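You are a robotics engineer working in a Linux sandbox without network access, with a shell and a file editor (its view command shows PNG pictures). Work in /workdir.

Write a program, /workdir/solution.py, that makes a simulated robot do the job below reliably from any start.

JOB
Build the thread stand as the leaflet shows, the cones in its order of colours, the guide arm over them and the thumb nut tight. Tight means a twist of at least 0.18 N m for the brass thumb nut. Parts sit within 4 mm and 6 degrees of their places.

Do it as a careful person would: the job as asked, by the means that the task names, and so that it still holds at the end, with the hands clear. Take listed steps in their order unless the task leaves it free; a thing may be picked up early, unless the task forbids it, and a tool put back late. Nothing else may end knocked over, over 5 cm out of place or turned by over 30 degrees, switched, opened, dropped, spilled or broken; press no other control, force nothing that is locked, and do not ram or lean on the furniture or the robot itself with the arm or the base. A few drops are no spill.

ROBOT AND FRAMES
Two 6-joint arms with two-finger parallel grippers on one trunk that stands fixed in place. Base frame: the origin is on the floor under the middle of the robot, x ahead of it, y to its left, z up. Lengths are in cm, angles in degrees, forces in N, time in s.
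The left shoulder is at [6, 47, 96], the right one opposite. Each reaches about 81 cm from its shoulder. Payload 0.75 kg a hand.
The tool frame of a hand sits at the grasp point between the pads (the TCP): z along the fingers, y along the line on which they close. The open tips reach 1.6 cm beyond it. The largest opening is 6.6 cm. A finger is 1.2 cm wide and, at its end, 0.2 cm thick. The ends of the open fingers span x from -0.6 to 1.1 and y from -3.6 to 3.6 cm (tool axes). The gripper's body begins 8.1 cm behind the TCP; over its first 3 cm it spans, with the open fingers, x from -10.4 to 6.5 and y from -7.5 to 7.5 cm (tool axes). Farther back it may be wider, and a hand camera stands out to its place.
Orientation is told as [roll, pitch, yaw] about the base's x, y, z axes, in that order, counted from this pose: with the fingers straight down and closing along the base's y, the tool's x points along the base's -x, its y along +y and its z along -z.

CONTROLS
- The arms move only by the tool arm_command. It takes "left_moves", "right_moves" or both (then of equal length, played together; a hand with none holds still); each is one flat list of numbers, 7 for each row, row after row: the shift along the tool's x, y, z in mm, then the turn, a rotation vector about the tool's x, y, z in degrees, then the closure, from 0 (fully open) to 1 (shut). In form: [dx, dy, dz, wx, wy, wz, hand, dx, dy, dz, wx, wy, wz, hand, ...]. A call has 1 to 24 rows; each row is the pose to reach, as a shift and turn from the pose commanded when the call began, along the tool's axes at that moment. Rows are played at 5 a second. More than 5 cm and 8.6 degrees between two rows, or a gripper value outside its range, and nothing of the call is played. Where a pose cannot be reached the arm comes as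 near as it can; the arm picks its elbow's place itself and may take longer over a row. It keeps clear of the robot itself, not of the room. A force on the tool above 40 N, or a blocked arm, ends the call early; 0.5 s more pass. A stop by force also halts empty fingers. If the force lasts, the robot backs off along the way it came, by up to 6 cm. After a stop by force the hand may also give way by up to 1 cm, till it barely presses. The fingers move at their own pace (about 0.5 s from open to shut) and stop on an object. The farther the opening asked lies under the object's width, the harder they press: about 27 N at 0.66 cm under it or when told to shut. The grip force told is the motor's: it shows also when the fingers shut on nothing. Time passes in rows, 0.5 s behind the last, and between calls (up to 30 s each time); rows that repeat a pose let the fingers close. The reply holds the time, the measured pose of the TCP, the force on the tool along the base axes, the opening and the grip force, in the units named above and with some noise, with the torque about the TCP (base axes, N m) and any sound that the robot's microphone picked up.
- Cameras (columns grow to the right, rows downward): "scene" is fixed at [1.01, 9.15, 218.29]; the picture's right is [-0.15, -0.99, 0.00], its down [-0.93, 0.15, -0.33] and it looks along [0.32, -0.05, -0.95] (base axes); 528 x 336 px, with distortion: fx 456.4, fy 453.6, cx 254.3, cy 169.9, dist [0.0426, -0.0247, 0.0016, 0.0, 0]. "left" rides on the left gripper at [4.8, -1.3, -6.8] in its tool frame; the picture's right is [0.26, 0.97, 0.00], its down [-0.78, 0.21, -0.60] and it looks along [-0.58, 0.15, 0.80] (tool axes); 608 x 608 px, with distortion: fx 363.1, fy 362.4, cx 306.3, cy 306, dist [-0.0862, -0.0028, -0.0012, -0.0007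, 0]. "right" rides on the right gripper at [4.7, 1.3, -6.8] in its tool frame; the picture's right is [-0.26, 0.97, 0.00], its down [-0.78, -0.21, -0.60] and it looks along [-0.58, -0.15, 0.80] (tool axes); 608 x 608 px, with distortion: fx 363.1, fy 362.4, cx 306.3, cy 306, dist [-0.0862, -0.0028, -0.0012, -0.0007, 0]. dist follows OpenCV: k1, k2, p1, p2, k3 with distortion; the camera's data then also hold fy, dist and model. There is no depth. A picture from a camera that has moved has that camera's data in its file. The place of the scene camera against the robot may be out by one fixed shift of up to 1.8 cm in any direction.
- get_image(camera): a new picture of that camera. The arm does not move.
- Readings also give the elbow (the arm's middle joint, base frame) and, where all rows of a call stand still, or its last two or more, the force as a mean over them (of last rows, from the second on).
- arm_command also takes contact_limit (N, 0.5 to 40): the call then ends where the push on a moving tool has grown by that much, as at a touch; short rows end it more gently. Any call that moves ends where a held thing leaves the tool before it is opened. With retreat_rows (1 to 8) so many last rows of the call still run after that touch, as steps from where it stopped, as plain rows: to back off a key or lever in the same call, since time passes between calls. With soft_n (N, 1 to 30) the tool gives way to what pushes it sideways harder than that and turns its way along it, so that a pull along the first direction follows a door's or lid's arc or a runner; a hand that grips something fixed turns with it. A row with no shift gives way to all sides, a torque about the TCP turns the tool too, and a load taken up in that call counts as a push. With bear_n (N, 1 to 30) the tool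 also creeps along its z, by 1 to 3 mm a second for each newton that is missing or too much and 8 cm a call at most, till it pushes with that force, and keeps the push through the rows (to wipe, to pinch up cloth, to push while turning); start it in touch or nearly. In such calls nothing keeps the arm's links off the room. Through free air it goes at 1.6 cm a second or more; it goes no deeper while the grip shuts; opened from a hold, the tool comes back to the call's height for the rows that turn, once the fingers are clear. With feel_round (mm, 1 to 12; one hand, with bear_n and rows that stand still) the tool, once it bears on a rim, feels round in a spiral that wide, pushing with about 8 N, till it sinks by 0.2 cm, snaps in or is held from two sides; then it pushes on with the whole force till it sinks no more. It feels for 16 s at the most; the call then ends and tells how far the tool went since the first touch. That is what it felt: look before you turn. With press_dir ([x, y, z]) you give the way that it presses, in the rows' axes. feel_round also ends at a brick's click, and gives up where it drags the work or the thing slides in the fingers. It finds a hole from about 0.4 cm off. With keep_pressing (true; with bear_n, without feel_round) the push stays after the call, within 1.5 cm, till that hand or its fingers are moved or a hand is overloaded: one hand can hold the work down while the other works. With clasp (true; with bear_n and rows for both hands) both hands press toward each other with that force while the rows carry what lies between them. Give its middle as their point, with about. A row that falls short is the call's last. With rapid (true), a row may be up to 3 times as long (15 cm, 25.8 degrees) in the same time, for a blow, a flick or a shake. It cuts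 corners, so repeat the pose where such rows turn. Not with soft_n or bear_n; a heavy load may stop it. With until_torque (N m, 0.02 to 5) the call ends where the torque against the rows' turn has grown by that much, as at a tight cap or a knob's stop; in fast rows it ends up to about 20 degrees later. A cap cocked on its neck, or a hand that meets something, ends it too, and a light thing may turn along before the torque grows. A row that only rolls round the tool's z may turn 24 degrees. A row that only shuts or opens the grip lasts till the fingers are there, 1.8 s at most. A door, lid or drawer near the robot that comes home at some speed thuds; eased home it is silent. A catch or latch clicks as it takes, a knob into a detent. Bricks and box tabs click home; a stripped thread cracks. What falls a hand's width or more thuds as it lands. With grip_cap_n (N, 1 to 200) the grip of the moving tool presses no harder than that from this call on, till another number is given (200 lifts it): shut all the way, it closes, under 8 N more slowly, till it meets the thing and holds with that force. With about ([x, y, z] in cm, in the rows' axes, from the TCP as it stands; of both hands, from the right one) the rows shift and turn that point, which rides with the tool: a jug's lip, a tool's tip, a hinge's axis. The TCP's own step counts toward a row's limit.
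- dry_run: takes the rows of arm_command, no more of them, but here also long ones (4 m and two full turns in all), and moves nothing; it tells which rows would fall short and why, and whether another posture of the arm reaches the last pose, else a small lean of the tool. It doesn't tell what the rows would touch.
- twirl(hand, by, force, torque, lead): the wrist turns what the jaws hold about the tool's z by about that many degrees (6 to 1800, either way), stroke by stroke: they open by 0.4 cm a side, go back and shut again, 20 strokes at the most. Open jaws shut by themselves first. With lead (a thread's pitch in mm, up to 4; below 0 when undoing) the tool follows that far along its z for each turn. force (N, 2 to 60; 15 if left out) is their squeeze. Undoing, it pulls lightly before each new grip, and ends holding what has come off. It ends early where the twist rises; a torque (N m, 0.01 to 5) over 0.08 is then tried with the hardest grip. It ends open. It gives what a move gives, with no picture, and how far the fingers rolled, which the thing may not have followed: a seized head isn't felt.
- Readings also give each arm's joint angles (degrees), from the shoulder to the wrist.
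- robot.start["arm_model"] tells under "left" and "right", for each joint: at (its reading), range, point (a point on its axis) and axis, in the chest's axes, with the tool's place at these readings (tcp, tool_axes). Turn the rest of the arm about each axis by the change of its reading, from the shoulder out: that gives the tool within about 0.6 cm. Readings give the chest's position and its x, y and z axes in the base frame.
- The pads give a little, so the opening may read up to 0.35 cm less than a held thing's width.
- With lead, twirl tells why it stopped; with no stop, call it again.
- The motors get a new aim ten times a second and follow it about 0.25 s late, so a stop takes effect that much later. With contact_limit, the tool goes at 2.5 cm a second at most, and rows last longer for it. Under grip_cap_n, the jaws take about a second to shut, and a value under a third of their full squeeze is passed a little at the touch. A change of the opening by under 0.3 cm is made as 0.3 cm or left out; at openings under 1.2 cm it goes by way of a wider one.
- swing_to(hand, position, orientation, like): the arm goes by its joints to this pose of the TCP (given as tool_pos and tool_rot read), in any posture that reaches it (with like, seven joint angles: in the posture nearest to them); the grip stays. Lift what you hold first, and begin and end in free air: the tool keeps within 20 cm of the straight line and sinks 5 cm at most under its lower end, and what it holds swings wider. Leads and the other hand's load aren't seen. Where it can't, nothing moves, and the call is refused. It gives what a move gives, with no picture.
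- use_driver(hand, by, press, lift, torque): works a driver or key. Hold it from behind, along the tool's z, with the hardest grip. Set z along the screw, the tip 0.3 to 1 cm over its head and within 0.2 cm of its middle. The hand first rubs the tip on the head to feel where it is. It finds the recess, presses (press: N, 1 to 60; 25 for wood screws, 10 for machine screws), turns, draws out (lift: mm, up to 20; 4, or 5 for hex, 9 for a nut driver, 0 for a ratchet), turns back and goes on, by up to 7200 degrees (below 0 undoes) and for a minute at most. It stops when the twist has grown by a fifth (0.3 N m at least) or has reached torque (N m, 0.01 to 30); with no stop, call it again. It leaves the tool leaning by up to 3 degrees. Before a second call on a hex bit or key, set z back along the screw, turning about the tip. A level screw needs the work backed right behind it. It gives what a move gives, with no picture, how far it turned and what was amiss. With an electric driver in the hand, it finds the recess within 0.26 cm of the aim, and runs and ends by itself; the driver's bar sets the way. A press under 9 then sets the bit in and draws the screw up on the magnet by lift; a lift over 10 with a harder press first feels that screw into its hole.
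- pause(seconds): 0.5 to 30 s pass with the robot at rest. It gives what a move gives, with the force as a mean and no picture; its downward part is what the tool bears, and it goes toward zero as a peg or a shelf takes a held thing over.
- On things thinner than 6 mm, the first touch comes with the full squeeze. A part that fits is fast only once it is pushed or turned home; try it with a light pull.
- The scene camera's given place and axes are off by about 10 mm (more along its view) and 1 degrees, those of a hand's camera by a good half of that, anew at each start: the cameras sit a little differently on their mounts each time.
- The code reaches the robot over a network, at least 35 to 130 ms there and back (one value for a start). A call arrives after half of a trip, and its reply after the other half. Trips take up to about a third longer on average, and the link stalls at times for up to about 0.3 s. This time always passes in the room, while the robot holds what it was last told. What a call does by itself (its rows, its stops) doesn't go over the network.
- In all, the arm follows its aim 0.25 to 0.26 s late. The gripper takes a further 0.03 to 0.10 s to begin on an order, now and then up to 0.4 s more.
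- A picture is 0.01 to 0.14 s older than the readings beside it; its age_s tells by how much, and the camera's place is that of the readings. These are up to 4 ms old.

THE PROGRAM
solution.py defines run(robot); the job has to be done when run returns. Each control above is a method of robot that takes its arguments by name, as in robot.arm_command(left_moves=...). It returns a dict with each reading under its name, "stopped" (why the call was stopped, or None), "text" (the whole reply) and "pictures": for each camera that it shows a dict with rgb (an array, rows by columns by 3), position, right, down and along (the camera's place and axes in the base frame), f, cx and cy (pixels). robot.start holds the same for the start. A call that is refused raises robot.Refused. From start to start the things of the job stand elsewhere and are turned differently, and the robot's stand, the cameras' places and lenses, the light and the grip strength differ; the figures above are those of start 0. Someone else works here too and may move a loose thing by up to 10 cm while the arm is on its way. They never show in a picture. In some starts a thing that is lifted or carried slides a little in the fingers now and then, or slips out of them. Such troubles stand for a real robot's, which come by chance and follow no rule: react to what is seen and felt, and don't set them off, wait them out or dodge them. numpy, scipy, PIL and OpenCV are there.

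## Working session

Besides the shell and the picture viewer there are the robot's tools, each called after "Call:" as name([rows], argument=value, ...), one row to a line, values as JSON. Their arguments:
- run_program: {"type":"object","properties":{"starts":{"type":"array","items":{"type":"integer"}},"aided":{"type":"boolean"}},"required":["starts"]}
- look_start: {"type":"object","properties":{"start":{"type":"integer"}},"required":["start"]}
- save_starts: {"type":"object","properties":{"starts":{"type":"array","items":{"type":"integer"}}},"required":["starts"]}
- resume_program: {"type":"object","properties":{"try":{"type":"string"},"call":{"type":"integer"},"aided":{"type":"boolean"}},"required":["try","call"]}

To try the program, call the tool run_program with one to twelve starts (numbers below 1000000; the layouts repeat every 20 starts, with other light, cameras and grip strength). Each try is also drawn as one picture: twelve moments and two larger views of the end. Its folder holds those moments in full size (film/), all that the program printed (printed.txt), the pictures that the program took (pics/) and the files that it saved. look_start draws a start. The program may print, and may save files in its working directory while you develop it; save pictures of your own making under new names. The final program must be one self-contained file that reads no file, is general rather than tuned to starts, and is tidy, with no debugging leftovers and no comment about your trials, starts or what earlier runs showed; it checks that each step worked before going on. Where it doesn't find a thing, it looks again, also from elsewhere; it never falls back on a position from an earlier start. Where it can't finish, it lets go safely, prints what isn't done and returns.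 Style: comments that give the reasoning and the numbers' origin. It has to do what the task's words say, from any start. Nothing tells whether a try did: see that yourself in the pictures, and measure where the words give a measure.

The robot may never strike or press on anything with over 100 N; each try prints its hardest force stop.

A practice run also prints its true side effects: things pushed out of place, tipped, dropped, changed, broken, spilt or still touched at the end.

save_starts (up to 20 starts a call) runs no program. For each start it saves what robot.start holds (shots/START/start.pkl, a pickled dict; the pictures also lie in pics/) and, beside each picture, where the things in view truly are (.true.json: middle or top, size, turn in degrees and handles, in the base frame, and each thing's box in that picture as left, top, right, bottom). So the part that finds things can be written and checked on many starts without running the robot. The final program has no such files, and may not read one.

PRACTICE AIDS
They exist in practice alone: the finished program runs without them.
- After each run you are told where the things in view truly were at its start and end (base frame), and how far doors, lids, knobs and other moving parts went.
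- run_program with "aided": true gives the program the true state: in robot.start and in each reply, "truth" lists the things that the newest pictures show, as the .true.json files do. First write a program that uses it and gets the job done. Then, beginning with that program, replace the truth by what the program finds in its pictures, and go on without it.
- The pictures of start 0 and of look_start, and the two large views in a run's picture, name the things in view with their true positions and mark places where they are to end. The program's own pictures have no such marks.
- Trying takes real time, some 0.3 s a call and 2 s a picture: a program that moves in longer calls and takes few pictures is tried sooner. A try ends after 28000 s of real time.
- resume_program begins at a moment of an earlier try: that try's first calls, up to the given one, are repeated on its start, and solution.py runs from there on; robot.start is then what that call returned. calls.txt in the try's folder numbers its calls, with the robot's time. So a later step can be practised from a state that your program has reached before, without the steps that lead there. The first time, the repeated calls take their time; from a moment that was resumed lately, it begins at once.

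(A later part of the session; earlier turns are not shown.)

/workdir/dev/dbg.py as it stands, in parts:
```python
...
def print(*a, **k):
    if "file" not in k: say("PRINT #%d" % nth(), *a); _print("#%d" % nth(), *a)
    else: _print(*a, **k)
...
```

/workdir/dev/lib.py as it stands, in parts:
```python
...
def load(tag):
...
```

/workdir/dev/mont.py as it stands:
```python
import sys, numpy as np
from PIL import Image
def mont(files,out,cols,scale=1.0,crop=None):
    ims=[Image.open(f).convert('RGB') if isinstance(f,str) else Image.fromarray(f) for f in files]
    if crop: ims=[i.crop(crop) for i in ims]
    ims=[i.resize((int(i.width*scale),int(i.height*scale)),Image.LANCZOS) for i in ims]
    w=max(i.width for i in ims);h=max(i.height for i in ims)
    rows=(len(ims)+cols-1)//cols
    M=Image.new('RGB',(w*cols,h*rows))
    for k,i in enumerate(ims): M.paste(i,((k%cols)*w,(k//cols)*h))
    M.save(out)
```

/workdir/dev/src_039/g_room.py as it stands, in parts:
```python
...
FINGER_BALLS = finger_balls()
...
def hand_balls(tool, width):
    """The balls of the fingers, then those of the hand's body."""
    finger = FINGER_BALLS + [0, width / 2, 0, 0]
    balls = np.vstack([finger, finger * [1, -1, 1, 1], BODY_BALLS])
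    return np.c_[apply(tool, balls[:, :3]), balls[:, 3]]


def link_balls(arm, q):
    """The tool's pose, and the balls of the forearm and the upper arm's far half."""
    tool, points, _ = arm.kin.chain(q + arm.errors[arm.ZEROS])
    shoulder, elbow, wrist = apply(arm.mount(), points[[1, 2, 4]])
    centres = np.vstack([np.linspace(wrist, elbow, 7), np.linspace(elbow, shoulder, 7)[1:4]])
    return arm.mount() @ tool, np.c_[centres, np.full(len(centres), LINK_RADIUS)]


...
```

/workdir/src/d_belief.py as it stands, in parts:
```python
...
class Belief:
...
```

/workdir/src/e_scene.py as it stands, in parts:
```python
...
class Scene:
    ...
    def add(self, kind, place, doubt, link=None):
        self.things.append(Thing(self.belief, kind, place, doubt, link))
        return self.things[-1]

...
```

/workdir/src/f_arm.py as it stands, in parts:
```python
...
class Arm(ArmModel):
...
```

Call:
run_program(starts=[200,201,202,203,204,205,206,207], aided=true)

```text
start 200: the program ran to its end; ended at 503 s after 260 calls; force stops 0; side effects: none; picture: runs/040_start200/film.png
truly, at the start (base frame, cm): spindle middle [60.0, -20.0, 79.3], turned -90.0 degrees; cone dish middle [42.0, 20.7, 74.8], turned -111.0 degrees; tapered sleeve middle [40.0, 11.0, 75.6], turned 34.0 degrees; overlock cone middle [53.8, 30.5, 79.0], turned 179.0 degrees; spindle middle [60.0, -24.5, 79.3], turned -90.0 degrees; cone dish middle [52.2, 22.1, 74.8], turned 146.0 degrees; tapered sleeve middle [39.1, -9.7, 75.6], turned 115.0 degrees; overlock cone middle [69.3, 30.7, 79.0], turned 25.0 degrees; spindle middle [60.0, -29.0, 79.3], turned -90.0 degrees; cone dish middle [60.9, 20.5, 74.8], turned -90.0 degrees; tapered sleeve middle [45.4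, 0.5, 75.6], turned 5.0 degrees; overlock cone middle [46.1, 32.0, 79.0], turned -91.0 degrees; square mast middle [60.0, -34.5, 85.6], turned -90.0 degrees; thread guide arm middle [45.7, -25.4, 74.9], turned -53.0 degrees; brass thumb nut middle [46.0, -9.4, 74.7], turned 38.0 degrees
truly, at the end (base frame, cm): spindle middle [60.0, -20.0, 79.3], turned -90.0 degrees; cone dish middle [42.0, 20.7, 74.8], turned -111.0 degrees; tapered sleeve middle [40.0, 11.0, 75.6], turned 34.0 degrees; overlock cone middle [53.8, 30.5, 79.0], turned 179.0 degrees; spindle middle [60.0, -24.5, 79.3], turned -90.0 degrees; cone dish middle [52.2, 22.1, 74.8], turned 146.0 degrees; tapered sleeve middle [39.1, -9.7, 75.6], turned 115.0 degrees; overlock cone middle [69.3, 30.7, 79.0], turned 25.0 degrees; spindle middle [60.0, -29.0, 79.3], turned -90.0 degrees; cone dish middle [60.9, 20.5, 74.8], turned -90.0 degrees; tapered sleeve middle [48.7, -0.1, 75.6], turned 6.0 degrees; overlock cone middle [46.1, 32.0, 79.0], turned -91.0 degrees; square mast middle [60.0, -34.5, 85.6], turned -90.0 degrees; thread guide arm middle [45.7, -25.4, 74.9], turned -53.0 degrees; brass thumb nut middle [44.4, 4.2, 74.7], turned 111.0 degrees
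#42 UP thum7 left 4
#45 the thumb nut slipped out of the right hand
#67 UP thum7 left 3
#71 the thumb nut slipped out of the right hand
#139 UP thum7 left 2
#142 the thumb nut slipped out of the right hand
#161 UP thum7 left 1
#165 the thumb nut slipped out of the left hand
#236 UP thum7 left 0

start 201: the program ran to its end; ended at 270 s after 159 calls; force stops 0; side effects: none; picture: runs/040_start201/film.png
truly, at the start (base frame, cm): spindle middle [50.0, -25.0, 79.3], turned -90.0 degrees; cone dish middle [30.1, 15.9, 74.8], turned -172.0 degrees; tapered sleeve middle [27.2, 24.7, 75.6], turned -106.0 degrees; overlock cone middle [41.7, 26.7, 79.0], turned -18.0 degrees; spindle middle [50.0, -29.5, 79.3], turned -90.0 degrees; cone dish middle [39.1, 14.1, 74.8], turned -161.0 degrees; tapered sleeve middle [29.7, 4.7, 75.6], turned -28.0 degrees; overlock cone middle [62.7, 27.4, 79.0], turned 112.0 degrees; spindle middle [50.0, -34.0, 79.3], turned -90.0 degrees; cone dish middle [37.5, -0.3, 74.8], turned -108.0 degrees; tapered sleeve middle [46.8, 13.4, 75.6], turned -64.0 degrees; overlock cone middle [33.7, 24.3, 79.0], turned -96.0 degrees; square mast middle [50.0, -39.5, 85.6], turned -90.0 degrees; thread guide arm middle [40.6, -32.5, 74.9], turned -102.0 degrees; brass thumb nut middle [33.4, -10.1, 74.7], turned 111.0 degrees; thread stand leaflet middle [64.5, -7.1, 87.3], turned -89.0 degrees
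truly, at the end (base frame, cm): spindle middle [50.0, -25.0, 79.3], turned -90.0 degrees; cone dish middle [30.1, 15.9, 74.8], turned -172.0 degrees; tapered sleeve middle [27.2, 24.7, 75.6], turned -106.0 degrees; overlock cone middle [41.7, 26.7, 79.0], turned -18.0 degrees; spindle middle [50.0, -29.5, 79.3], turned -90.0 degrees; cone dish middle [39.1, 14.1, 74.8], turned -161.0 degrees; tapered sleeve middle [29.7, 4.7, 75.6], turned -28.0 degrees; overlock cone middle [62.7, 27.4, 79.0], turned 112.0 degrees; spindle middle [50.0, -34.0, 79.3], turned -90.0 degrees; cone dish middle [37.5, -0.3, 74.8], turned -108.0 degrees; tapered sleeve middle [46.8, 13.4, 75.6], turned -64.0 degrees; overlock cone middle [33.7, 24.3, 79.0], turned -96.0 degrees; square mast middle [50.0, -39.5, 85.6], turned -90.0 degrees; thread guide arm middle [40.6, -32.5, 74.9], turned -102.0 degrees; brass thumb nut middle [34.7, -6.9, 74.7], turned 59.0 degrees
#42 UP thum10 left 4
#45 the thumb nut slipped out of the right hand
#67 UP thum10 left 3
#70 the thumb nut slipped out of the left hand
#91 UP thum10 left 2
#94 the thumb nut slipped out of the left hand
#116 UP thum10 left 1
#122 the thumb nut slipped out of the right hand
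#142 UP thum10 left 0

start 202: the program ran to its end; ended at 329 s after 183 calls; force stops 0; side effects: none; picture: runs/040_start202/film.png
truly, at the start (base frame, cm): spindle middle [55.0, -25.0, 79.3], turned -90.0 degrees; cone dish middle [35.6, 16.0, 74.8], turned -105.0 degrees; tapered sleeve middle [37.7, 8.3, 75.6], turned 40.0 degrees; overlock cone middle [51.6, 27.2, 79.0], turned -91.0 degrees; spindle middle [55.0, -29.5, 79.3], turned -90.0 degrees; cone dish middle [45.8, 11.8, 74.8], turned 36.0 degrees; tapered sleeve middle [42.7, -2.4, 75.6], turned -169.0 degrees; overlock cone middle [65.9, 26.5, 79.0], turned -68.0 degrees; spindle middle [55.0, -34.0, 79.3], turned -90.0 degrees; cone dish middle [55.1, 14.7, 74.8], turned -84.0 degrees; tapered sleeve middle [35.4, -19.3, 75.6], turned -134.0 degrees; overlock cone middle [42.1, 26.3, 79.0], turned -7.0 degrees; square mast middle [55.0, -39.5, 85.6], turned -90.0 degrees; thread guide arm middle [44.9, -27.7, 74.9], turned -84.0 degrees; brass thumb nut middle [37.1, 0.1, 74.7], turned -61.0 degrees
truly, at the end (base frame, cm): spindle middle [55.0, -25.0, 79.3], turned -90.0 degrees; cone dish middle [35.6, 16.0, 74.8], turned -105.0 degrees; tapered sleeve middle [37.7, 8.3, 75.6], turned 40.0 degrees; overlock cone middle [51.6, 27.2, 79.0], turned -91.0 degrees; spindle middle [55.0, -29.5, 79.3], turned -90.0 degrees; cone dish middle [45.8, 11.8, 74.8], turned 36.0 degrees; tapered sleeve middle [42.7, -2.4, 75.6], turned -169.0 degrees; overlock cone middle [65.9, 26.5, 79.0], turned -68.0 degrees; spindle middle [55.0, -34.0, 79.3], turned -90.0 degrees; cone dish middle [55.1, 14.7, 74.8], turned -84.0 degrees; tapered sleeve middle [35.4, -19.3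, 75.6], turned -134.0 degrees; overlock cone middle [42.1, 26.3, 79.0], turned -7.0 degrees; square mast middle [55.0, -39.5, 85.6], turned -90.0 degrees; thread guide arm middle [44.2, -24.1, 74.9], turned -90.0 degrees; brass thumb nut middle [37.1, 0.1, 74.7], turned -61.0 degrees
truly, parts that move: light switch rocker turns from -7 (shut) to 7 (open) degrees: 7 at the start, 7 to 7 on the way, 7 at the end
#42 UP guid13 left 4
#48 the guide arm slipped out of the right hand
#65 UP guid13 left 3
#69 the guide arm slipped out of the right hand
#88 UP guid13 left 2
#91 the guide arm slipped out of the right hand
#129 not found
#144 UP guid13 left 1
#148 the guide arm slipped out of the right hand
#165 UP guid13 left 0

start 203: the program ran to its end; ended at 698 s after 353 calls; force stops 0; side effects: none; picture: runs/040_start203/film.png
truly, at the start (base frame, cm): spindle middle [60.0, -20.0, 79.3], turned -90.0 degrees; cone dish middle [37.1, 10.9, 74.8], turned 164.0 degrees; tapered sleeve middle [46.4, 5.0, 75.6], turned -175.0 degrees; overlock cone middle [54.6, 36.5, 79.0], turned -105.0 degrees; spindle middle [60.0, -24.5, 79.3], turned -90.0 degrees; cone dish middle [43.6, 20.8, 74.8], turned 179.0 degrees; tapered sleeve middle [38.1, 0.0, 75.6], turned -109.0 degrees; overlock cone middle [76.9, 24.5, 79.0], turned 128.0 degrees; spindle middle [60.0, -29.0, 79.3], turned -90.0 degrees; cone dish middle [66.5, 20.4, 74.8], turned -73.0 degrees; tapered sleeve middle [46.2, -4.0, 75.6], turned 45.0 degrees; overlock cone middle [41.5, 30.8, 79.0], turned 89.0 degrees; square mast middle [60.0, -34.5, 85.6], turned -90.0 degrees; thread guide arm middle [48.4, -34.2, 74.9], turned -73.0 degrees; brass thumb nut middle [51.1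, 17.7, 74.7], turned -170.0 degrees
truly, at the end (base frame, cm): spindle middle [60.0, -20.0, 79.3], turned -90.0 degrees; cone dish middle [37.1, 10.9, 74.8], turned 164.0 degrees; tapered sleeve middle [44.6, -0.3, 75.6], turned 98.0 degrees; overlock cone middle [54.6, 36.5, 79.0], turned -105.0 degrees; spindle middle [60.0, -24.5, 79.3], turned -90.0 degrees; cone dish middle [43.6, 20.8, 74.8], turned 179.0 degrees; tapered sleeve middle [45.8, 11.9, 75.6], turned 169.0 degrees; overlock cone middle [76.9, 24.5, 79.0], turned 128.0 degrees; spindle middle [60.0, -29.0, 79.3], turned -90.0 degrees; cone dish middle [66.5, 20.4, 74.8], turned -73.0 degrees; tapered sleeve middle [45.9, -13.5, 75.6], turned -108.0 degrees; overlock cone middle [41.5, 30.8, 79.0], turned 89.0 degrees; square mast middle [60.0, -34.5, 85.6], turned -90.0 degrees; thread guide arm middle [48.4, -34.2, 74.9], turned -73.0 degrees; brass thumb nut middle [51.1, 17.7, 74.7], turned -170.0 degrees
#42 UP slee7 left 4
#45 the sleeve slipped out of the right hand
#80 not found
#143 UP slee12 left 3
#146 the sleeve slipped out of the right hand
#213 UP slee6 left 2
#216 the sleeve slipped out of the right hand
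#251 not found
#312 UP slee6 left 1
#315 the sleeve slipped out of the left hand
#336 UP slee6 left 0

start 204: the program ran to its end; ended at 296 s after 155 calls; force stops 0; side effects: none; picture: runs/040_start204/film.png
truly, at the start (base frame, cm): spindle middle [50.0, -20.0, 79.3], turned -90.0 degrees; cone dish middle [32.0, 10.9, 74.8], turned -96.0 degrees; tapered sleeve middle [33.2, -11.3, 75.6], turned -33.0 degrees; overlock cone middle [44.3, 31.0, 79.0], turned -143.0 degrees; spindle middle [50.0, -24.5, 79.3], turned -90.0 degrees; cone dish middle [40.3, 16.5, 74.8], turned 1.0 degrees; tapered sleeve middle [30.0, -0.2, 75.6], turned 149.0 degrees; overlock cone middle [52.6, 31.7, 79.0], turned -88.0 degrees; spindle middle [50.0, -29.0, 79.3], turned -90.0 degrees; cone dish middle [48.5, 18.8, 74.8], turned -11.0 degrees; tapered sleeve middle [27.1, -17.0, 75.6], turned -10.0 degrees; overlock cone middle [30.3, 20.4, 79.0], turned -62.0 degrees; square mast middle [50.0, -34.5, 85.6], turned -90.0 degrees; thread guide arm middle [38.1, -28.3, 74.9], turned -97.0 degrees; brass thumb nut middle [31.4, -5.4, 74.7], turned -179.0 degrees; thread stand leaflet middle [64.7, 4.0, 87.3], turned -90.0 degrees
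truly, at the end (base frame, cm): spindle middle [50.0, -20.0, 79.3], turned -90.0 degrees; cone dish middle [42.0, -20.1, 74.8], turned 147.0 degrees; tapered sleeve middle [33.2, -11.3, 75.6], turned -33.0 degrees; overlock cone middle [44.3, 31.0, 79.0], turned -143.0 degrees; spindle middle [50.0, -24.5, 79.3], turned -90.0 degrees; cone dish middle [33.8, 6.7, 74.8], turned -3.0 degrees; tapered sleeve middle [30.0, -0.2, 75.6], turned 149.0 degrees; overlock cone middle [52.6, 31.7, 79.0], turned -88.0 degrees; spindle middle [50.0, -29.0, 79.3], turned -90.0 degrees; cone dish middle [48.5, 18.8, 74.8], turned -11.0 degrees; tapered sleeve middle [27.1, -17.0, 75.6], turned -10.0 degrees; overlock cone middle [30.3, 20.4, 79.0], turned -62.0 degrees; square mast middle [50.0, -34.5, 85.6], turned -90.0 degrees; thread guide arm middle [38.1, -28.3, 74.9], turned -97.0 degrees; brass thumb nut middle [31.4, -5.4, 74.7], turned -179.0 degrees
#42 UP dish4 left 4
#46 the dish slipped out of the right hand
#67 UP dish4 left 3
#72 the dish slipped out of the right hand
#92 UP dish3 left 2
#95 the dish slipped out of the left hand
#114 UP dish3 left 1
#119 the dish slipped out of the left hand
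#138 UP dish3 left 0

start 205: the program ran to its end; ended at 497 s after 274 calls; force stops 0; side effects: none; picture: runs/040_start205/film.png
truly, at the start (base frame, cm): spindle middle [50.0, -15.0, 79.3], turned -90.0 degrees; cone dish middle [29.7, 16.6, 74.8], turned 21.0 degrees; tapered sleeve middle [29.7, -0.8, 75.6], turned 111.0 degrees; overlock cone middle [41.8, 35.5, 79.0], turned -167.0 degrees; spindle middle [50.0, -19.5, 79.3], turned -90.0 degrees; cone dish middle [32.8, 27.9, 74.8], turned -18.0 degrees; tapered sleeve middle [35.5, 9.1, 75.6], turned 74.0 degrees; overlock cone middle [61.3, 36.0, 79.0], turned -81.0 degrees; spindle middle [50.0, -24.0, 79.3], turned -90.0 degrees; cone dish middle [46.2, 26.4, 74.8], turned -71.0 degrees; tapered sleeve middle [29.6, 8.0, 75.6], turned 112.0 degrees; overlock cone middle [31.4, 37.1, 79.0], turned -2.0 degrees; square mast middle [50.0, -29.5, 85.6], turned -90.0 degrees; thread guide arm middle [34.5, -19.1, 74.9], turned 27.0 degrees; brass thumb nut middle [51.1, -7.9, 74.7], turned 66.0 degrees; thread stand leaflet middle [64.7, 9.0, 87.3], turned -90.0 degrees
truly, at the end (base frame, cm): spindle middle [50.0, -15.0, 79.3], turned -90.0 degrees; cone dish middle [29.7, 16.6, 74.8], turned 21.0 degrees; tapered sleeve middle [29.7, -0.8, 75.6], turned 111.0 degrees; overlock cone middle [41.8, 35.5, 79.0], turned -167.0 degrees; spindle middle [50.0, -19.5, 79.3], turned -90.0 degrees; cone dish middle [32.8, 27.9, 74.8], turned -18.0 degrees; tapered sleeve middle [35.5, 9.1, 75.6], turned 74.0 degrees; overlock cone middle [61.3, 36.0, 79.0], turned -81.0 degrees; spindle middle [50.0, -24.0, 79.3], turned -90.0 degrees; cone dish middle [46.2, 26.4, 74.8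], turned -71.0 degrees; tapered sleeve middle [29.6, 8.0, 75.6], turned 112.0 degrees; overlock cone middle [31.4, 37.1, 79.0], turned -2.0 degrees; square mast middle [50.0, -29.5, 85.6], turned -90.0 degrees; thread guide arm middle [34.5, -19.1, 74.9], turned 27.0 degrees; brass thumb nut middle [35.6, -3.7, 74.7], turned 0.0 degrees
#44 UP thum9 left 4
#48 the thumb nut slipped out of the right hand
#69 UP thum9 left 3
#72 the thumb nut slipped out of the right hand
#142 UP thum9 left 2
#145 the thumb nut slipped out of the right hand
#180 not found
#199 UP thum9 left 1
#202 the thumb nut slipped out of the right hand
#235 not found
#252 UP thum9 left 0

start 206: the program ran to its end; ended at 459 s after 251 calls; force stops 0; side effects: none; picture: runs/040_start206/film.png
truly, at the start (base frame, cm): spindle middle [55.0, -15.0, 79.3], turned -90.0 degrees; cone dish middle [35.4, 23.9, 74.8], turned -97.0 degrees; tapered sleeve middle [35.3, -7.1, 75.6], turned -22.0 degrees; overlock cone middle [51.1, 35.6, 79.0], turned 16.0 degrees; spindle middle [55.0, -19.5, 79.3], turned -90.0 degrees; cone dish middle [49.5, 26.1, 74.8], turned -88.0 degrees; tapered sleeve middle [37.2, -0.2, 75.6], turned -96.0 degrees; overlock cone middle [70.3, 32.5, 79.0], turned -118.0 degrees; spindle middle [55.0, -24.0, 79.3], turned -90.0 degrees; cone dish middle [35.7, 14.4, 74.8], turned -179.0 degrees; tapered sleeve middle [49.2, -28.7, 75.6], turned -34.0 degrees; overlock cone middle [40.3, 36.2, 79.0], turned 156.0 degrees; square mast middle [55.0, -29.5, 85.6], turned -90.0 degrees; thread guide arm middle [69.1, -31.5, 74.9], turned 94.0 degrees; brass thumb nut middle [43.0, -37.1, 74.7], turned 25.0 degrees
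truly, at the end (base frame, cm): spindle middle [55.0, -15.0, 79.3], turned -90.0 degrees; cone dish middle [35.4, 23.9, 74.8], turned -97.0 degrees; tapered sleeve middle [31.7, -7.9, 75.6], turned -26.0 degrees; overlock cone middle [51.1, 35.6, 79.0], turned 16.0 degrees; spindle middle [55.0, -19.5, 79.3], turned -90.0 degrees; cone dish middle [49.5, 26.1, 74.8], turned -88.0 degrees; tapered sleeve middle [37.2, -0.2, 75.6], turned -96.0 degrees; overlock cone middle [70.3, 32.5, 79.0], turned -118.0 degrees; spindle middle [55.0, -24.0, 79.3], turned -90.0 degrees; cone dish middle [35.7, 14.4, 74.8], turned -179.0 degrees; tapered sleeve middle [49.2, -28.7, 75.6], turned -34.0 degrees; overlock cone middle [40.3, 36.2, 79.0], turned 156.0 degrees; square mast middle [55.0, -29.5, 85.6], turned -90.0 degrees; thread guide arm middle [69.1, -31.5, 74.9], turned 94.0 degrees; brass thumb nut middle [39.5, 5.8, 74.7], turned 39.0 degrees
#44 UP thum12 left 4
#49 the thumb nut slipped out of the right hand
#83 not found
#100 UP thum12 left 3
#103 the thumb nut slipped out of the left hand
#124 UP thum12 left 2
#127 the thumb nut slipped out of the left hand
#177 swing_to was refused: it found no way there; nothing moved
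#199 UP thum12 left 1
#205 the thumb nut slipped out of the left hand
#224 UP thum12 left 0

start 207: the program ran to its end; ended at 533 s after 269 calls; force stops 0; side effects: none; picture: runs/040_start207/film.png
truly, at the start (base frame, cm): spindle middle [50.0, -25.0, 79.3], turned -90.0 degrees; cone dish middle [40.7, 25.6, 74.8], turned 0.0 degrees; tapered sleeve middle [33.4, 9.5, 75.6], turned -97.0 degrees; overlock cone middle [65.4, 26.2, 79.0], turned -110.0 degrees; spindle middle [50.0, -29.5, 79.3], turned -90.0 degrees; cone dish middle [42.3, 15.4, 74.8], turned -21.0 degrees; tapered sleeve middle [32.6, -14.4, 75.6], turned 167.0 degrees; overlock cone middle [51.6, 26.8, 79.0], turned -92.0 degrees; spindle middle [50.0, -34.0, 79.3], turned -90.0 degrees; cone dish middle [50.9, 15.5, 74.8], turned -90.0 degrees; tapered sleeve middle [32.5, -5.3, 75.6], turned -111.0 degrees; overlock cone middle [32.1, 20.8, 79.0], turned -104.0 degrees; square mast middle [50.0, -39.5, 85.6], turned -90.0 degrees; thread guide arm middle [39.7, -29.8, 74.9], turned -80.0 degrees; brass thumb nut middle [29.6, -31.4, 74.7], turned -159.0 degrees; thread stand leaflet middle [64.7, -1.0, 87.3], turned -90.0 degrees
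truly, at the end (base frame, cm): spindle middle [50.0, -25.0, 79.3], turned -90.0 degrees; cone dish middle [40.7, 25.6, 74.8], turned 0.0 degrees; tapered sleeve middle [33.4, 9.5, 75.6], turned -97.0 degrees; overlock cone middle [65.4, 26.2, 79.0], turned -110.0 degrees; spindle middle [50.0, -29.5, 79.3], turned -90.0 degrees; cone dish middle [42.3, 15.4, 74.8], turned -21.0 degrees; tapered sleeve middle [32.6, -14.4, 75.6], turned 167.0 degrees; overlock cone middle [51.6, 26.8, 79.0], turned -92.0 degrees; spindle middle [50.0, -34.0, 79.3], turned -90.0 degrees; cone dish middle [50.9, 15.5, 74.8], turned -90.0 degrees; tapered sleeve middle [34.8, 2.1, 75.6], turned -109.0 degrees; overlock cone middle [32.1, 20.8, 79.0], turned -104.0 degrees; square mast middle [50.0, -39.5, 85.6], turned -90.0 degrees; thread guide arm middle [39.7, -29.8, 74.9], turned -80.0 degrees; brass thumb nut middle [34.4, -5.3, 74.7], turned 24.0 degrees
truly, parts that move: light switch rocker turns from -7 (shut) to 7 (open) degrees: 7 at the start, 7 to 7 on the way, 7 at the end
#52 UP thum8 left 4
#55 the thumb nut slipped out of the right hand
#77 UP thum8 left 3
#80 the thumb nut slipped out of the right hand
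#151 UP thum8 left 2
#154 the thumb nut slipped out of the right hand
#221 UP thum8 left 1
#224 the thumb nut slipped out of the left hand
#245 UP thum8 left 0
```

```bash
cd /workdir; for s in 205 206 202; do echo == $s; grep "DROP\|LOSE\|REVIEW\|STANDUP\|stood\|LOWER\|^TAKE\|TROUBLE\|PRINT\|MOVED\|END" runs/040_start$s/dbg.txt | cut -c1-175 | awk '/not found/{for(i=(n>9?n-9:0);i<n;i++)print b[i]; print; c=4; n=0; next} c>0{print; c--; next} {b[n++]=$0}'; done
```

```text
== 205
  REVIEW o39 thum9 unsure 0 seen True [36.07 14.16  0.7 ] att -2 0 sup 0.75 con 1.00 TRUE [36.6 14.2  0.7] tilt 0 yaw 77.0
TAKE #130 thum9 [36.07 14.16 -0.01] right tilt 28 heading 76 grip [0.  0.  1.1] cost 0.5 cpu 119
PRINT #142 UP thum9 left 2
DROP #143 thum9 [35.98 14.4  10.16]
PRINT #145 the thumb nut slipped out of the right hand
LOSE thum9 [35.86 14.52  9.67]
MOVED thum9 [35.89 14.43 -0.  ] [35.89 14.35  0.08]
  REVIEW o45 thum9 unsure 1 seen True [35.89 14.36  0.79] att 89 1 sup 0.78 con 1.00 TRUE [36.5 14.5  0.7] tilt 0 yaw 64.0
  REVIEW o46 thum9 unsure 1 seen True [35.89 14.36  0.79] att 79 1 sup 0.78 con 1.00 TRUE [36.5 14.5  0.7] tilt 0 yaw 64.0
PRINT #180 not found
MOVED thum9 [35.92 14.43  0.  ] [35.54 14.68  0.3 ]
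  REVIEW o59 thum9 unsure 1 seen True [35.74 14.57  0.85] att -13 1 sup 0.76 con 1.00 TRUE [36.5 14.5  0.7] tilt 0 yaw 64.0
  REVIEW o60 thum9 unsure 0 seen True [35.85 14.49  0.71] att -4 0 sup 0.76 con 1.00 TRUE [36.5 14.5  0.7] tilt 0 yaw 64.0
TAKE #185 thum9 [35.85 14.5   0.  ] right tilt 28 heading 64 grip [0.  0.  1.1] cost 0.8 cpu 155
PRINT #199 UP thum9 left 1
DROP #200 thum9 [36.03 14.38  7.01]
PRINT #202 the thumb nut slipped out of the right hand
LOSE thum9 [36.06 14.44  6.54]
MOVED thum9 [36.03 14.42 -0.  ] [36.02 14.35  0.07]
  REVIEW o66 thum9 unsure 1 seen True [36.02 14.35  0.79] att 82 1 sup 0.78 con 1.00 TRUE [36.7 14.5  0.7] tilt 0 yaw 64.0
  REVIEW o67 thum9 unsure 1 seen True [36.02 14.35  0.79] att 79 1 sup 0.78 con 1.00 TRUE [36.7 14.5  0.7] tilt 0 yaw 64.0
PRINT #235 not found
MOVED thum9 [36.05 14.42  0.  ] [35.95 14.5   0.07]
  REVIEW o80 thum9 unsure 1 seen True [35.95 14.5   0.79] att -16 1 sup 0.77 con 1.00 TRUE [36.7 14.5  0.7] tilt 0 yaw 64.0
  REVIEW o81 thum9 unsure 0 seen True [36.02 14.46  0.71] att -5 0 sup 0.76 con 1.00 TRUE [36.7 14.5  0.7] tilt 0 yaw 64.0
TAKE #240 thum9 [36.02 14.46 -0.  ] left tilt 43 heading -47 grip [0.  0.  1.1] cost 1.1 cpu 193
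== 206
TAKE #33 thum12 [ 43.32 -37.13  -0.  ] right tilt 43 heading 15 grip [0.  0.  1.1] cost 0.9 cpu 36
PRINT #44 UP thum12 left 4
DROP #47 thum12 [41.94 11.91  8.73]
PRINT #49 the thumb nut slipped out of the right hand
LOSE thum12 [42.03 11.98  8.11]
MOVED thum12 [42.02 12.   -0.  ] [41.95 11.91  0.04]
  REVIEW o20 thum12 unsure 1 seen True [41.96 11.92  0.76] att 42 1 sup 0.77 con 1.00 TRUE [41.7 11.9  0.7] tilt 0 yaw 44.0
  REVIEW o21 thum12 unsure 1 seen True [41.98 11.91  0.74] att 54 1 sup 0.77 con 1.00 TRUE [41.7 11.9  0.7] tilt 0 yaw 44.0
PRINT #83 not found
MOVED thum12 [42.02 11.92 -0.02] [41.95 11.96  0.02]
  REVIEW o34 thum12 unsure 1 seen True [41.95 11.96  0.74] att -2 1 sup 0.77 con 1.00 TRUE [41.7 11.9  0.7] tilt 0 yaw 44.0
  REVIEW o35 thum12 unsure 0 seen True [42.   11.94  0.7 ] att -9 0 sup 0.76 con 1.00 TRUE [41.7 11.9  0.7] tilt 0 yaw 44.0
TAKE #88 thum12 [42.   11.94 -0.01] left tilt 50 heading -44 grip [0.  0.  1.1] cost 2.2 cpu 73
== 202
MOVED guid13 [40.64 -7.28 -0.82] [44.1  -2.46 -2.67]
  REVIEW o33 guid13 unsure 2 seen False [41.44 -2.42 -3.82] att -2 -41 sup 0.59 con 0.77 TRUE [35.8 -5.1  0.9] tilt 0 yaw -90.0
MOVED guid13 [44.1  -2.46 -2.67] [38.52 -4.87 -0.02]
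MOVED guid13 [38.51 -4.87 -0.02] [38.39 -4.89 -0.11]
  REVIEW o34 guid13 unsure 1 seen True [35.71 -4.8   1.07] att -0 1 sup 0.67 con 0.58 TRUE [35.8 -5.1  0.9] tilt 0 yaw -90.0
  REVIEW o36 guid13 unsure 1 seen True [35.71 -4.92  0.97] att -0 0 sup 0.71 con 0.68 TRUE [35.8 -5.1  0.9] tilt 0 yaw -90.0
MOVED guid13 [38.46 -4.92  0.05] [38.39 -4.96  2.12]
  REVIEW o41 guid13 unsure 1 seen True [35.81 -4.97  0.85] att -180 -171 sup 0.75 con 0.99 TRUE [35.8 -5.1  0.9] tilt 0 yaw -90.0
  REVIEW o42 guid13 unsure 1 seen True [35.8  -4.95  0.79] att -180 -171 sup 0.73 con 1.00 TRUE [35.8 -5.1  0.9] tilt 0 yaw -90.0
PRINT #129 not found
MOVED guid13 [38.42 -4.97  1.94] [38.5  -4.88 -0.01]
  REVIEW o47 guid13 unsure 1 seen True [35.75 -4.91  0.88] att 0 -0 sup 0.70 con 0.46 TRUE [35.8 -5.1  0.9] tilt 0 yaw -90.0
  REVIEW o48 guid13 unsure 0 seen True [35.73 -4.93  0.92] att 0 0 sup 0.67 con 0.43 TRUE [35.8 -5.1  0.9] tilt 0 yaw -90.0
TAKE #133 guid13 [38.47 -4.92  0.01] right tilt 43 heading 90 grip [-6.    2.2   1.05] cost 1.5 cpu 101
```

```bash
cd /workdir; for s in 200 203 205 206 207; do echo == $s; grep "DROP\|STANDUP\|stood\|LOWER\|TROUBLE\|END\|unsure 0" runs/040_start$s/dbg.txt | cut -c1-150 | grep -v "slipped"; done
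```

```text
== 200
DROP #43 thum7 [44.46 -5.96  6.64]
  REVIEW o20 thum7 unsure 0 seen True [44.39 -5.91  0.71] att 22 0 sup 0.78 con 1.00 TRUE [44.3 -5.5  0.7] tilt 0 yaw 67.0
DROP #69 thum7 [39.6  -0.09  4.54]
  REVIEW o27 thum7 unsure 0 seen True [42.81  0.21  0.72] att -50 179 sup 0.61 con 1.00 None
STANDUP #79 thum7 [42.81  0.21  0.72] att -49 179 cpu 67
LOWER #90 [39.6   1.22  1.91] fingers [-0.   -0.66 -0.75] lean 90
  stood True
  REVIEW o33 thum7 unsure 0 seen True [40.61 -0.11  1.41] att -89 90 sup 0.69 con 0.94 TRUE [40.6  0.3  1.4] tilt 90 yaw 1.0
STANDUP #104 thum7 [40.61 -0.11  1.41] att -89 90 cpu 94
LOWER #115 [ 45.51 -11.33   1.96] fingers [ 0.13  0.74 -0.66] lean 0
  stood True
  REVIEW o39 thum7 unsure 0 seen True [ 45.57 -10.72   0.72] att 70 0 sup 0.77 con 1.00 TRUE [ 45.7 -10.3   0.7] tilt 0 yaw -111.0
DROP #140 thum7 [44.39 -4.86 10.89]
  REVIEW o46 thum7 unsure 0 seen True [44.39 -4.74  0.71] att -28 0 sup 0.76 con 1.00 TRUE [44.5 -4.3  0.7] tilt 0 yaw -80.0
DROP #163 thum7 [44.29  3.58  4.14]
  REVIEW o53 thum7 unsure 0 seen True [40.16  2.16  0.75] att 19 179 sup 0.72 con 0.99 TRUE [40.1  2.6  0.7] tilt 180 yaw -114.0
STANDUP #175 thum7 [40.16  2.16  0.74] att 18 180 cpu 143
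LOWER #187 [39.6   1.22  1.91] fingers [-0.   -0.66 -0.75] lean 91
  stood True
  REVIEW o59 thum7 unsure 0 seen True [39.4 -0.3  1.4] att -90 90 sup 0.65 con 1.00 TRUE [39.4  0.1  1.4] tilt 90 yaw 0.0
STANDUP #198 thum7 [39.41 -0.3   1.4 ] att -90 90 cpu 177
LOWER #209 [ 45.51 -11.33   1.96] fingers [ 0.13  0.74 -0.66] lean 0
  stood True
  REVIEW o65 thum7 unsure 0 seen True [ 45.62 -10.85   0.72] att 50 0 sup 0.77 con 1.00 TRUE [ 45.7 -10.4   0.7] tilt 0 yaw -172.0
END calls 255 pics 75 cpu 212 rss 212
== 203
DROP #43 slee7 [44.24 10.37 12.13]
  REVIEW o34 slee7 unsure 0 seen True [46.    8.99  1.51] att -41 97 sup 0.70 con 0.55 TRUE [46.2  8.8  1.5] tilt 95 yaw -172.0
STANDUP #84 slee7 [46.    8.99  1.51] att -41 97 cpu 75
LOWER #95 [45.26 11.43  2.45] fingers [ 0.18  0.31 -0.93] lean 91
  stood True
  REVIEW o40 slee7 unsure 0 seen True [45.19 10.88  1.53] att 146 95 sup 0.73 con 0.70 TRUE [45.4 10.7  1.5] tilt 95 yaw 52.0
STANDUP #106 slee7 [45.18 10.88  1.54] att 146 95 cpu 102
LOWER #120 [46.29 12.58  2.14] fingers [-0.5  -0.42 -0.75] lean 5
  stood True
  REVIEW o46 slee7 unsure 0 seen True [45.63 12.1   1.55] att -119 0 sup 0.69 con 0.82 TRUE [45.8 11.9  1.6] tilt 0 yaw 169.0
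DROP #144 slee12 [45.66 -7.01  7.57]
  REVIEW o53 slee12 unsure 0 seen True [ 39.08 -12.34   1.66] att 37 178 sup 0.71 con 0.87 TRUE [ 39.2 -12.5   1.6] tilt 180 yaw -144.0
STANDUP #154 slee12 [ 39.08 -12.34   1.66] att 37 178 cpu 142
LOWER #166 [ 45.15 -12.42   2.17] fingers [ 0.33 -0.57 -0.75] lean 90
  stood True
  REVIEW o59 slee12 unsure 0 seen True [ 45.79 -13.04   1.52] att -61 95 sup 0.76 con 0.77 TRUE [ 46.  -13.3   1.5] tilt 95 yaw -129.0
STANDUP #179 slee12 [ 45.79 -13.03   1.52] att -61 95 cpu 175
LOWER #191 [ 45.33 -13.67   2.51] fingers [ 0.38  0.65 -0.66] lean 7
  stood True
  REVIEW o65 slee12 unsure 0 seen True [ 45.7  -13.31   1.58] att -58 0 sup 0.78 con 1.00 TRUE [ 45.9 -13.5   1.6] tilt 0 yaw -108.0
DROP #214 slee6 [44.33  0.17  8.48]
  REVIEW o86 slee6 unsure 0 seen True [45.47  8.2   1.51] att -72 97 sup 0.74 con 0.63 TRUE [45.7  8.   1.5] tilt 95 yaw 16.0
STANDUP #255 slee6 [45.47  8.2   1.51] att -72 97 cpu 232
LOWER #266 [44.4   5.64  2.63] fingers [ 0.    0.02 -1.  ] lean 96
  stood True
  REVIEW o92 slee6 unsure 0 seen True [44.52  5.95  1.51] att -92 95 sup 0.71 con 0.68 TRUE [44.7  5.7  1.5] tilt 95 yaw -2.0
STANDUP #276 slee6 [44.51  5.95  1.51] att -92 95 cpu 257
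LOWER #288 [38.91 -3.02  2.14] fingers [ 0.5  -0.42 -0.75] lean 25
  stood True
  REVIEW o98 slee6 unsure 0 seen True [40.01 -4.32  1.57] att 44 0 sup 0.78 con 1.00 TRUE [40.2 -4.5  1.6] tilt 0 yaw 66.0
DROP #313 slee6 [44.49  6.    5.05]
  REVIEW o105 slee6 unsure 0 seen True [43.75  5.17  1.58] att -174 0 sup 0.78 con 0.98 TRUE [44.   4.9  1.6] tilt 0 yaw 100.0
END calls 352 pics 115 cpu 308 rss 213
== 205
DROP #46 thum9 [35.   -3.61  7.16]
  REVIEW o20 thum9 unsure 0 seen True [34.7  -4.03  0.72] att 13 0 sup 0.78 con 1.00 TRUE [35.5 -3.9  0.7] tilt 0 yaw -179.0
DROP #70 thum9 [34.89 -3.65  7.47]
  REVIEW o27 thum9 unsure 0 seen True [30.8  -3.34  0.7 ] att -37 180 sup 0.67 con 0.99 None
STANDUP #80 thum9 [30.8  -3.34  0.7 ] att -37 180 cpu 66
LOWER #92 [34.38 -4.33  2.28] fingers [ 0.38  0.65 -0.66] lean 89
  stood True
  REVIEW o33 thum9 unsure 0 seen True [35.19 -3.76  1.39] att 60 90 sup 0.65 con 0.87 TRUE [35.7 -3.7  1.4] tilt 90 yaw 150.0
STANDUP #106 thum9 [35.2  -3.76  1.4 ] att 60 90 cpu 98
LOWER #117 [35.73 14.87  1.96] fingers [ 0.38 -0.65 -0.66] lean 0
  stood True
  REVIEW o39 thum9 unsure 0 seen True [36.07 14.16  0.7 ] att -2 0 sup 0.75 con 1.00 TRUE [36.6 14.2  0.7] tilt 0 yaw 77.0
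DROP #143 thum9 [35.98 14.4  10.16]
  REVIEW o60 thum9 unsure 0 seen True [35.85 14.49  0.71] att -4 0 sup 0.76 con 1.00 TRUE [36.5 14.5  0.7] tilt 0 yaw 64.0
DROP #200 thum9 [36.03 14.38  7.01]
  REVIEW o81 thum9 unsure 0 seen True [36.02 14.46  0.71] att -5 0 sup 0.76 con 1.00 TRUE [36.7 14.5  0.7] tilt 0 yaw 64.0
END calls 270 pics 91 cpu 206 rss 220
== 206
DROP #47 thum12 [41.94 11.91  8.73]
  REVIEW o35 thum12 unsure 0 seen True [42.   11.94  0.7 ] att -9 0 sup 0.76 con 1.00 TRUE [41.7 11.9  0.7] tilt 0 yaw 44.0
DROP #101 thum12 [41.84 11.94  4.41]
  REVIEW o42 thum12 unsure 0 seen True [42.01 12.03  0.7 ] att 49 0 sup 0.77 con 1.00 TRUE [41.7 12.   0.7] tilt 0 yaw 45.0
DROP #125 thum12 [40.77 -4.69  7.39]
  REVIEW o49 thum12 unsure 0 seen True [33.87 -5.37  1.38] att -149 91 sup 0.67 con 1.00 TRUE [33.6 -5.4  1.4] tilt 90 yaw -59.0
STANDUP #136 thum12 [33.87 -5.38  1.38] att -149 91 cpu 105
LOWER #147 [34.01  4.09  2.29] fingers [-0.1   0.17 -0.98] lean 90
  stood True
  REVIEW o55 thum12 unsure 0 seen True [33.42  4.7   1.42] att 120 90 sup 0.71 con 0.89 TRUE [33.2  4.7  1.4] tilt 90 yaw -150.0
STANDUP #161 thum12 [33.42  4.7   1.42] att 120 90 cpu 136
LOWER #172 [32.75  4.49  1.59] fingers [ 0.62  0.22 -0.75] lean 2
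TROUBLE in swing 176 Refusal swing_to was refused: it found no way there; nothing moved
TROUBLE in swing 177 Refusal swing_to was refused: it found no way there; nothing moved
LOWER #177 [38.84  5.76  1.85] fingers [ 0.47  0.09 -0.88] lean 16
  REVIEW o61 thum12 unsure 0 seen True [39.64  5.61  0.71] att 2 0 sup 0.76 con 1.00 TRUE [39.4  5.6  0.7] tilt 0 yaw 38.0
DROP #203 thum12 [42.03 12.05  5.41]
  REVIEW o68 thum12 unsure 0 seen True [42.06 11.97  0.71] att -176 0 sup 0.75 con 1.00 TRUE [41.8 12.   0.7] tilt 0 yaw 45.0
END calls 240 pics 78 cpu 193 rss 211
== 207
DROP #53 thum8 [36.22 -9.82 13.2 ]
  REVIEW o25 thum8 unsure 0 seen True [36.29 -9.71  0.71] att -168 0 sup 0.78 con 1.00 TRUE [ 35.9 -10.    0.7] tilt 0 yaw -92.0
DROP #78 thum8 [34.83  1.19 13.07]
  REVIEW o32 thum8 unsure 0 seen True [34.26 -1.54  0.73] att -59 179 sup 0.63 con 1.00 TRUE [33.9 -2.   0.7] tilt 180 yaw 83.0
STANDUP #88 thum8 [34.26 -1.54  0.73] att -59 179 cpu 72
LOWER #100 [29.39 -7.35  1.91] fingers [ 0.33 -0.57 -0.75] lean 91
  stood True
  REVIEW o38 thum8 unsure 0 seen True [29.31 -8.63  1.4 ] att -60 90 sup 0.72 con 0.76 TRUE [28.9 -9.1  1.4] tilt 90 yaw -150.0
STANDUP #114 thum8 [29.31 -8.63  1.4 ] att -60 90 cpu 105
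LOWER #126 [29.73 -1.67  1.96] fingers [ 0.38  0.65 -0.66] lean 0
  stood True
  REVIEW o44 thum8 unsure 0 seen True [29.99 -1.03  0.72] att -10 0 sup 0.77 con 1.00 TRUE [29.6 -1.5  0.7] tilt 0 yaw 45.0
DROP #152 thum8 [34.69 -4.7   8.07]
  REVIEW o51 thum8 unsure 0 seen True [36.33 -4.23  1.41] att 17 90 sup 0.70 con 1.00 TRUE [36.  -4.7  1.4] tilt 90 yaw 106.0
STANDUP #162 thum8 [36.33 -4.23  1.41] att 17 90 cpu 138
LOWER #174 [29.66 -7.8   2.36] fingers [ 0.01 -0.02 -1.  ] lean 91
  stood True
  REVIEW o57 thum8 unsure 0 seen True [30.08 -8.38  1.41] att 121 90 sup 0.68 con 0.89 TRUE [29.7 -8.8  1.4] tilt 90 yaw -151.0
STANDUP #184 thum8 [30.08 -8.38  1.41] att 121 90 cpu 176
LOWER #196 [29.73 -1.67  1.96] fingers [ 0.38  0.65 -0.66] lean 2
  stood True
  REVIEW o63 thum8 unsure 0 seen True [30.08 -1.29  0.72] att 95 0 sup 0.77 con 1.00 TRUE [29.8 -1.7  0.7] tilt 0 yaw 79.0
DROP #222 thum8 [29.95 -1.22  7.75]
  REVIEW o70 thum8 unsure 0 seen True [29.99 -1.3   0.72] att 28 0 sup 0.77 con 1.00 TRUE [29.7 -1.8  0.7] tilt 0 yaw 80.0
END calls 265 pics 80 cpu 229 rss 213
```

```bash
cd /workdir; grep -A22 "LOWER #172" runs/040_start206/dbg.txt | cut -c1-170; grep -B8 "LOWER #172" runs/040_start206/dbg.txt | cut -c1-170; grep -c REFUSED runs/0[34]*/dbg.txt | grep -v ":0"
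```

```text
LOWER #172 [32.75  4.49  1.59] fingers [ 0.62  0.22 -0.75] lean 2
REFUSED swing_to it found no way there; nothing moved
   #173 swing l [ 57.  30. 116.  -5.  -5. -18.] miss [ 0.03 -0.04  0.09  0.88  0.13 -0.52]
   #174 swing l [ 57.  30. 110.   1.  10. -41.] miss [ 0.01  0.1   0.04 -0.14 -0.16  0.34]
   #174 swing l [ 57.  30. 110.   1.  10. -41.] miss [ 0.01  0.1   0.04 -0.14 -0.16  0.34]
   #175 swing l [ 65.  35.  96. -30.  39. -46.] miss [-0.04  0.13 -0.13  0.43  0.17 -0.18]
REFUSED swing_to it found no way there; nothing moved
   #176 swing l [ 69.  41.  89. -39.  52. -54.] miss [-0.07 -0.11  0.16  0.4  -0.2  -0.36]
REFUSED swing_to it found no way there; nothing moved
REFUSED swing_to it found no way there; nothing moved
REFUSED swing_to it found no way there; nothing moved
TROUBLE in swing 176 Refusal swing_to was refused: it found no way there; nothing moved
   #177 swing r [ 41. -29. 114.  -4.  95.  14.] miss [-0.21  0.04  0.05  0.09 -0.04 -0.14]
REFUSED swing_to it found no way there; nothing moved
REFUSED swing_to it found no way there; nothing moved
REFUSED swing_to it found no way there; nothing moved
REFUSED swing_to it found no way there; nothing moved
TROUBLE in swing 177 Refusal swing_to was refused: it found no way there; nothing moved
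PRINT #177 swing_to was refused: it found no way there; nothing moved
   #177 open r 6.6 
LOWER #177 [38.84  5.76  1.85] fingers [ 0.47  0.09 -0.88] lean 16
   #178 swing l [ 62.  43.  83. -38.  51. -63.] miss [ 0.06 -0.16  0.49 -0.05 -0.39 -0.05]
   #179 line l z2.6 miss [ 0.08 -0.03  0.02] [ 0.01 -0.32  0.26] t350 F[-4.7, 7.1, 3.1] M[0.15, 0.06, 0.14] w2.66 g33
    o56 l 
   #166 line l z5.0 miss [ 0.07 -0.03 -0.  ] [-0.16 -0.22  0.19] t328 F[-2.5, 5.0, 4.3] M[0.23, 0.05, -0.01] w4.20 g0
    o57 l 
   #168 line l z2.3 miss [-0.06 -0.05 -0.07] [ 0.08  0.15 -0.27] t330 F[-2.3, 4.4, 5.4] M[0.21, 0.1, -0.02] w4.20 g0
    o58 l 
   #170 open l 0.0 t333 F[-3.6, 4.4, 4.5] M[0.04, 0.02, 0.05] w2.66 g33
   #171 line l z5.4 miss [ 0.06 -0.12  0.15] [-0.26 -0.14  0.26] t334 F[2.8, -5.3, -6.9] M[-0.17, -0.09, -0.02] w2.66 g33
   held #172 o58l+0.66/4/1.1 o59l+0.58/5/0.7 [ 0.46 -0.    0.97] pitch -39.3 roll 0.1 sd [0.04 0.02 0.07]
LOWER #172 [32.75  4.49  1.59] fingers [ 0.62  0.22 -0.75] lean 2
runs/030_start121/dbg.txt:1
runs/030_start122/dbg.txt:3
runs/030_start51/dbg.txt:2
runs/031_start147/dbg.txt:1
runs/031_start152/dbg.txt:2
runs/033_start201/dbg.txt:1
runs/033_start202/dbg.txt:3
runs/033_start203/dbg.txt:2
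runs/033_start207/dbg.txt:1
runs/038_start202/dbg.txt:113
runs/039_start202/dbg.txt:1
runs/039_start204/dbg.txt:2
runs/039_start206/dbg.txt:3
runs/039_start207/dbg.txt:1
runs/040_start200/dbg.txt:5
runs/040_start201/dbg.txt:1
runs/040_start202/dbg.txt:2
runs/040_start203/dbg.txt:1
runs/040_start204/dbg.txt:1
runs/040_start205/dbg.txt:4
runs/040_start206/dbg.txt:11
runs/040_start207/dbg.txt:4
```

```bash
cd /workdir/dev; cat > /tmp/h5.py <<'EOF'
import sys; sys.path.insert(0,'/workdir/dev')
from lib import *
acc=[];ref=[]
for d in sorted(glob.glob('/workdir/runs/0[34]*')):
    if not os.path.exists(d+'/log.pkl'): continue
    try: log=pickle.load(open(d+'/log.pkl','rb'))
    except Exception: continue
    if 'arm_model' not in log[0][2]: continue
    class J: pass
    j=J(); j.belief=Belief(); j.robot=J(); j.robot.start=log[0][2]
    arms={s:Arm(j,s) for s in('left','right')}; last=log[0][2]; n=0
    for i,(name,kw,r) in enumerate(log):
        if name=='swing_to':
            a=arms[kw['hand']]; q=np.delete(np.array(kw['like']),2)
            tool,links=link_balls(a,q); body=hand_balls(tool,6)[2*len(FINGER_BALLS):]
            B=np.vstack([body,links]); 
            if 'refused' in r:
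                n+=1
                if n>=4: ref.append((os.path.basename(d),i,kw['hand'],q,B,r['refused'],np.delete(np.array(last[kw['hand']+'_joint angles']),2)))
            else: acc.append(B); n=0
        if 'left_joint angles' in r: last=r
A=np.vstack(acc); A=A[A[:,0]-A[:,3]<22]
print(len(acc))
for y0,y1 in((0,6),(6,12),(12,20),(20,30),(30,40)):
    print((y0,y1),[ '%.1f'%np.min((A[:,0]-A[:,3])[(abs(A[:,1])>=y0)&(abs(A[:,1])<y1)&(A[:,2]>=z)&(A[:,2]<z+10)],initial=99) for z in range(0,70,10)])
seen=set()
for d,i,h,q,B,msg,q0 in ref:
    k=(d,tuple(np.round(q/3)))
    if k in seen: continue
    seen.add(k); C=B[abs(B[:,1])<25]; b=C[np.argmin(C[:,0]-C[:,3])] if len(C) else None
    print(d,i,h,np.round(q),np.round(q0),b,msg[:60])
EOF
./py /tmp/h5.py
```

```text
Traceback (most recent call last):
  File "/tmp/h5.py", line 11, in <module>
    arms={s:Arm(j,s) for s in('left','right')}; last=log[0][2]; n=0
            ~~~^^^^^
  File "/workdir/src/f_arm.py", line 26, in __init__
    super().__init__(job.belief, job.robot.start, side)
    ~~~~~~~~~~~~~~~~^^^^^^^^^^^^^^^^^^^^^^^^^^^^^^^^^^^
  File "/workdir/src/d_belief.py", line 126, in __init__
    self.pairs = [(self.reading, camera_pose(start["pictures"][side]))]  # a reading and its picture's place
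                                             ~~~~~~~~~~~~~~~~~^^^^^^
KeyError: 'left'
```

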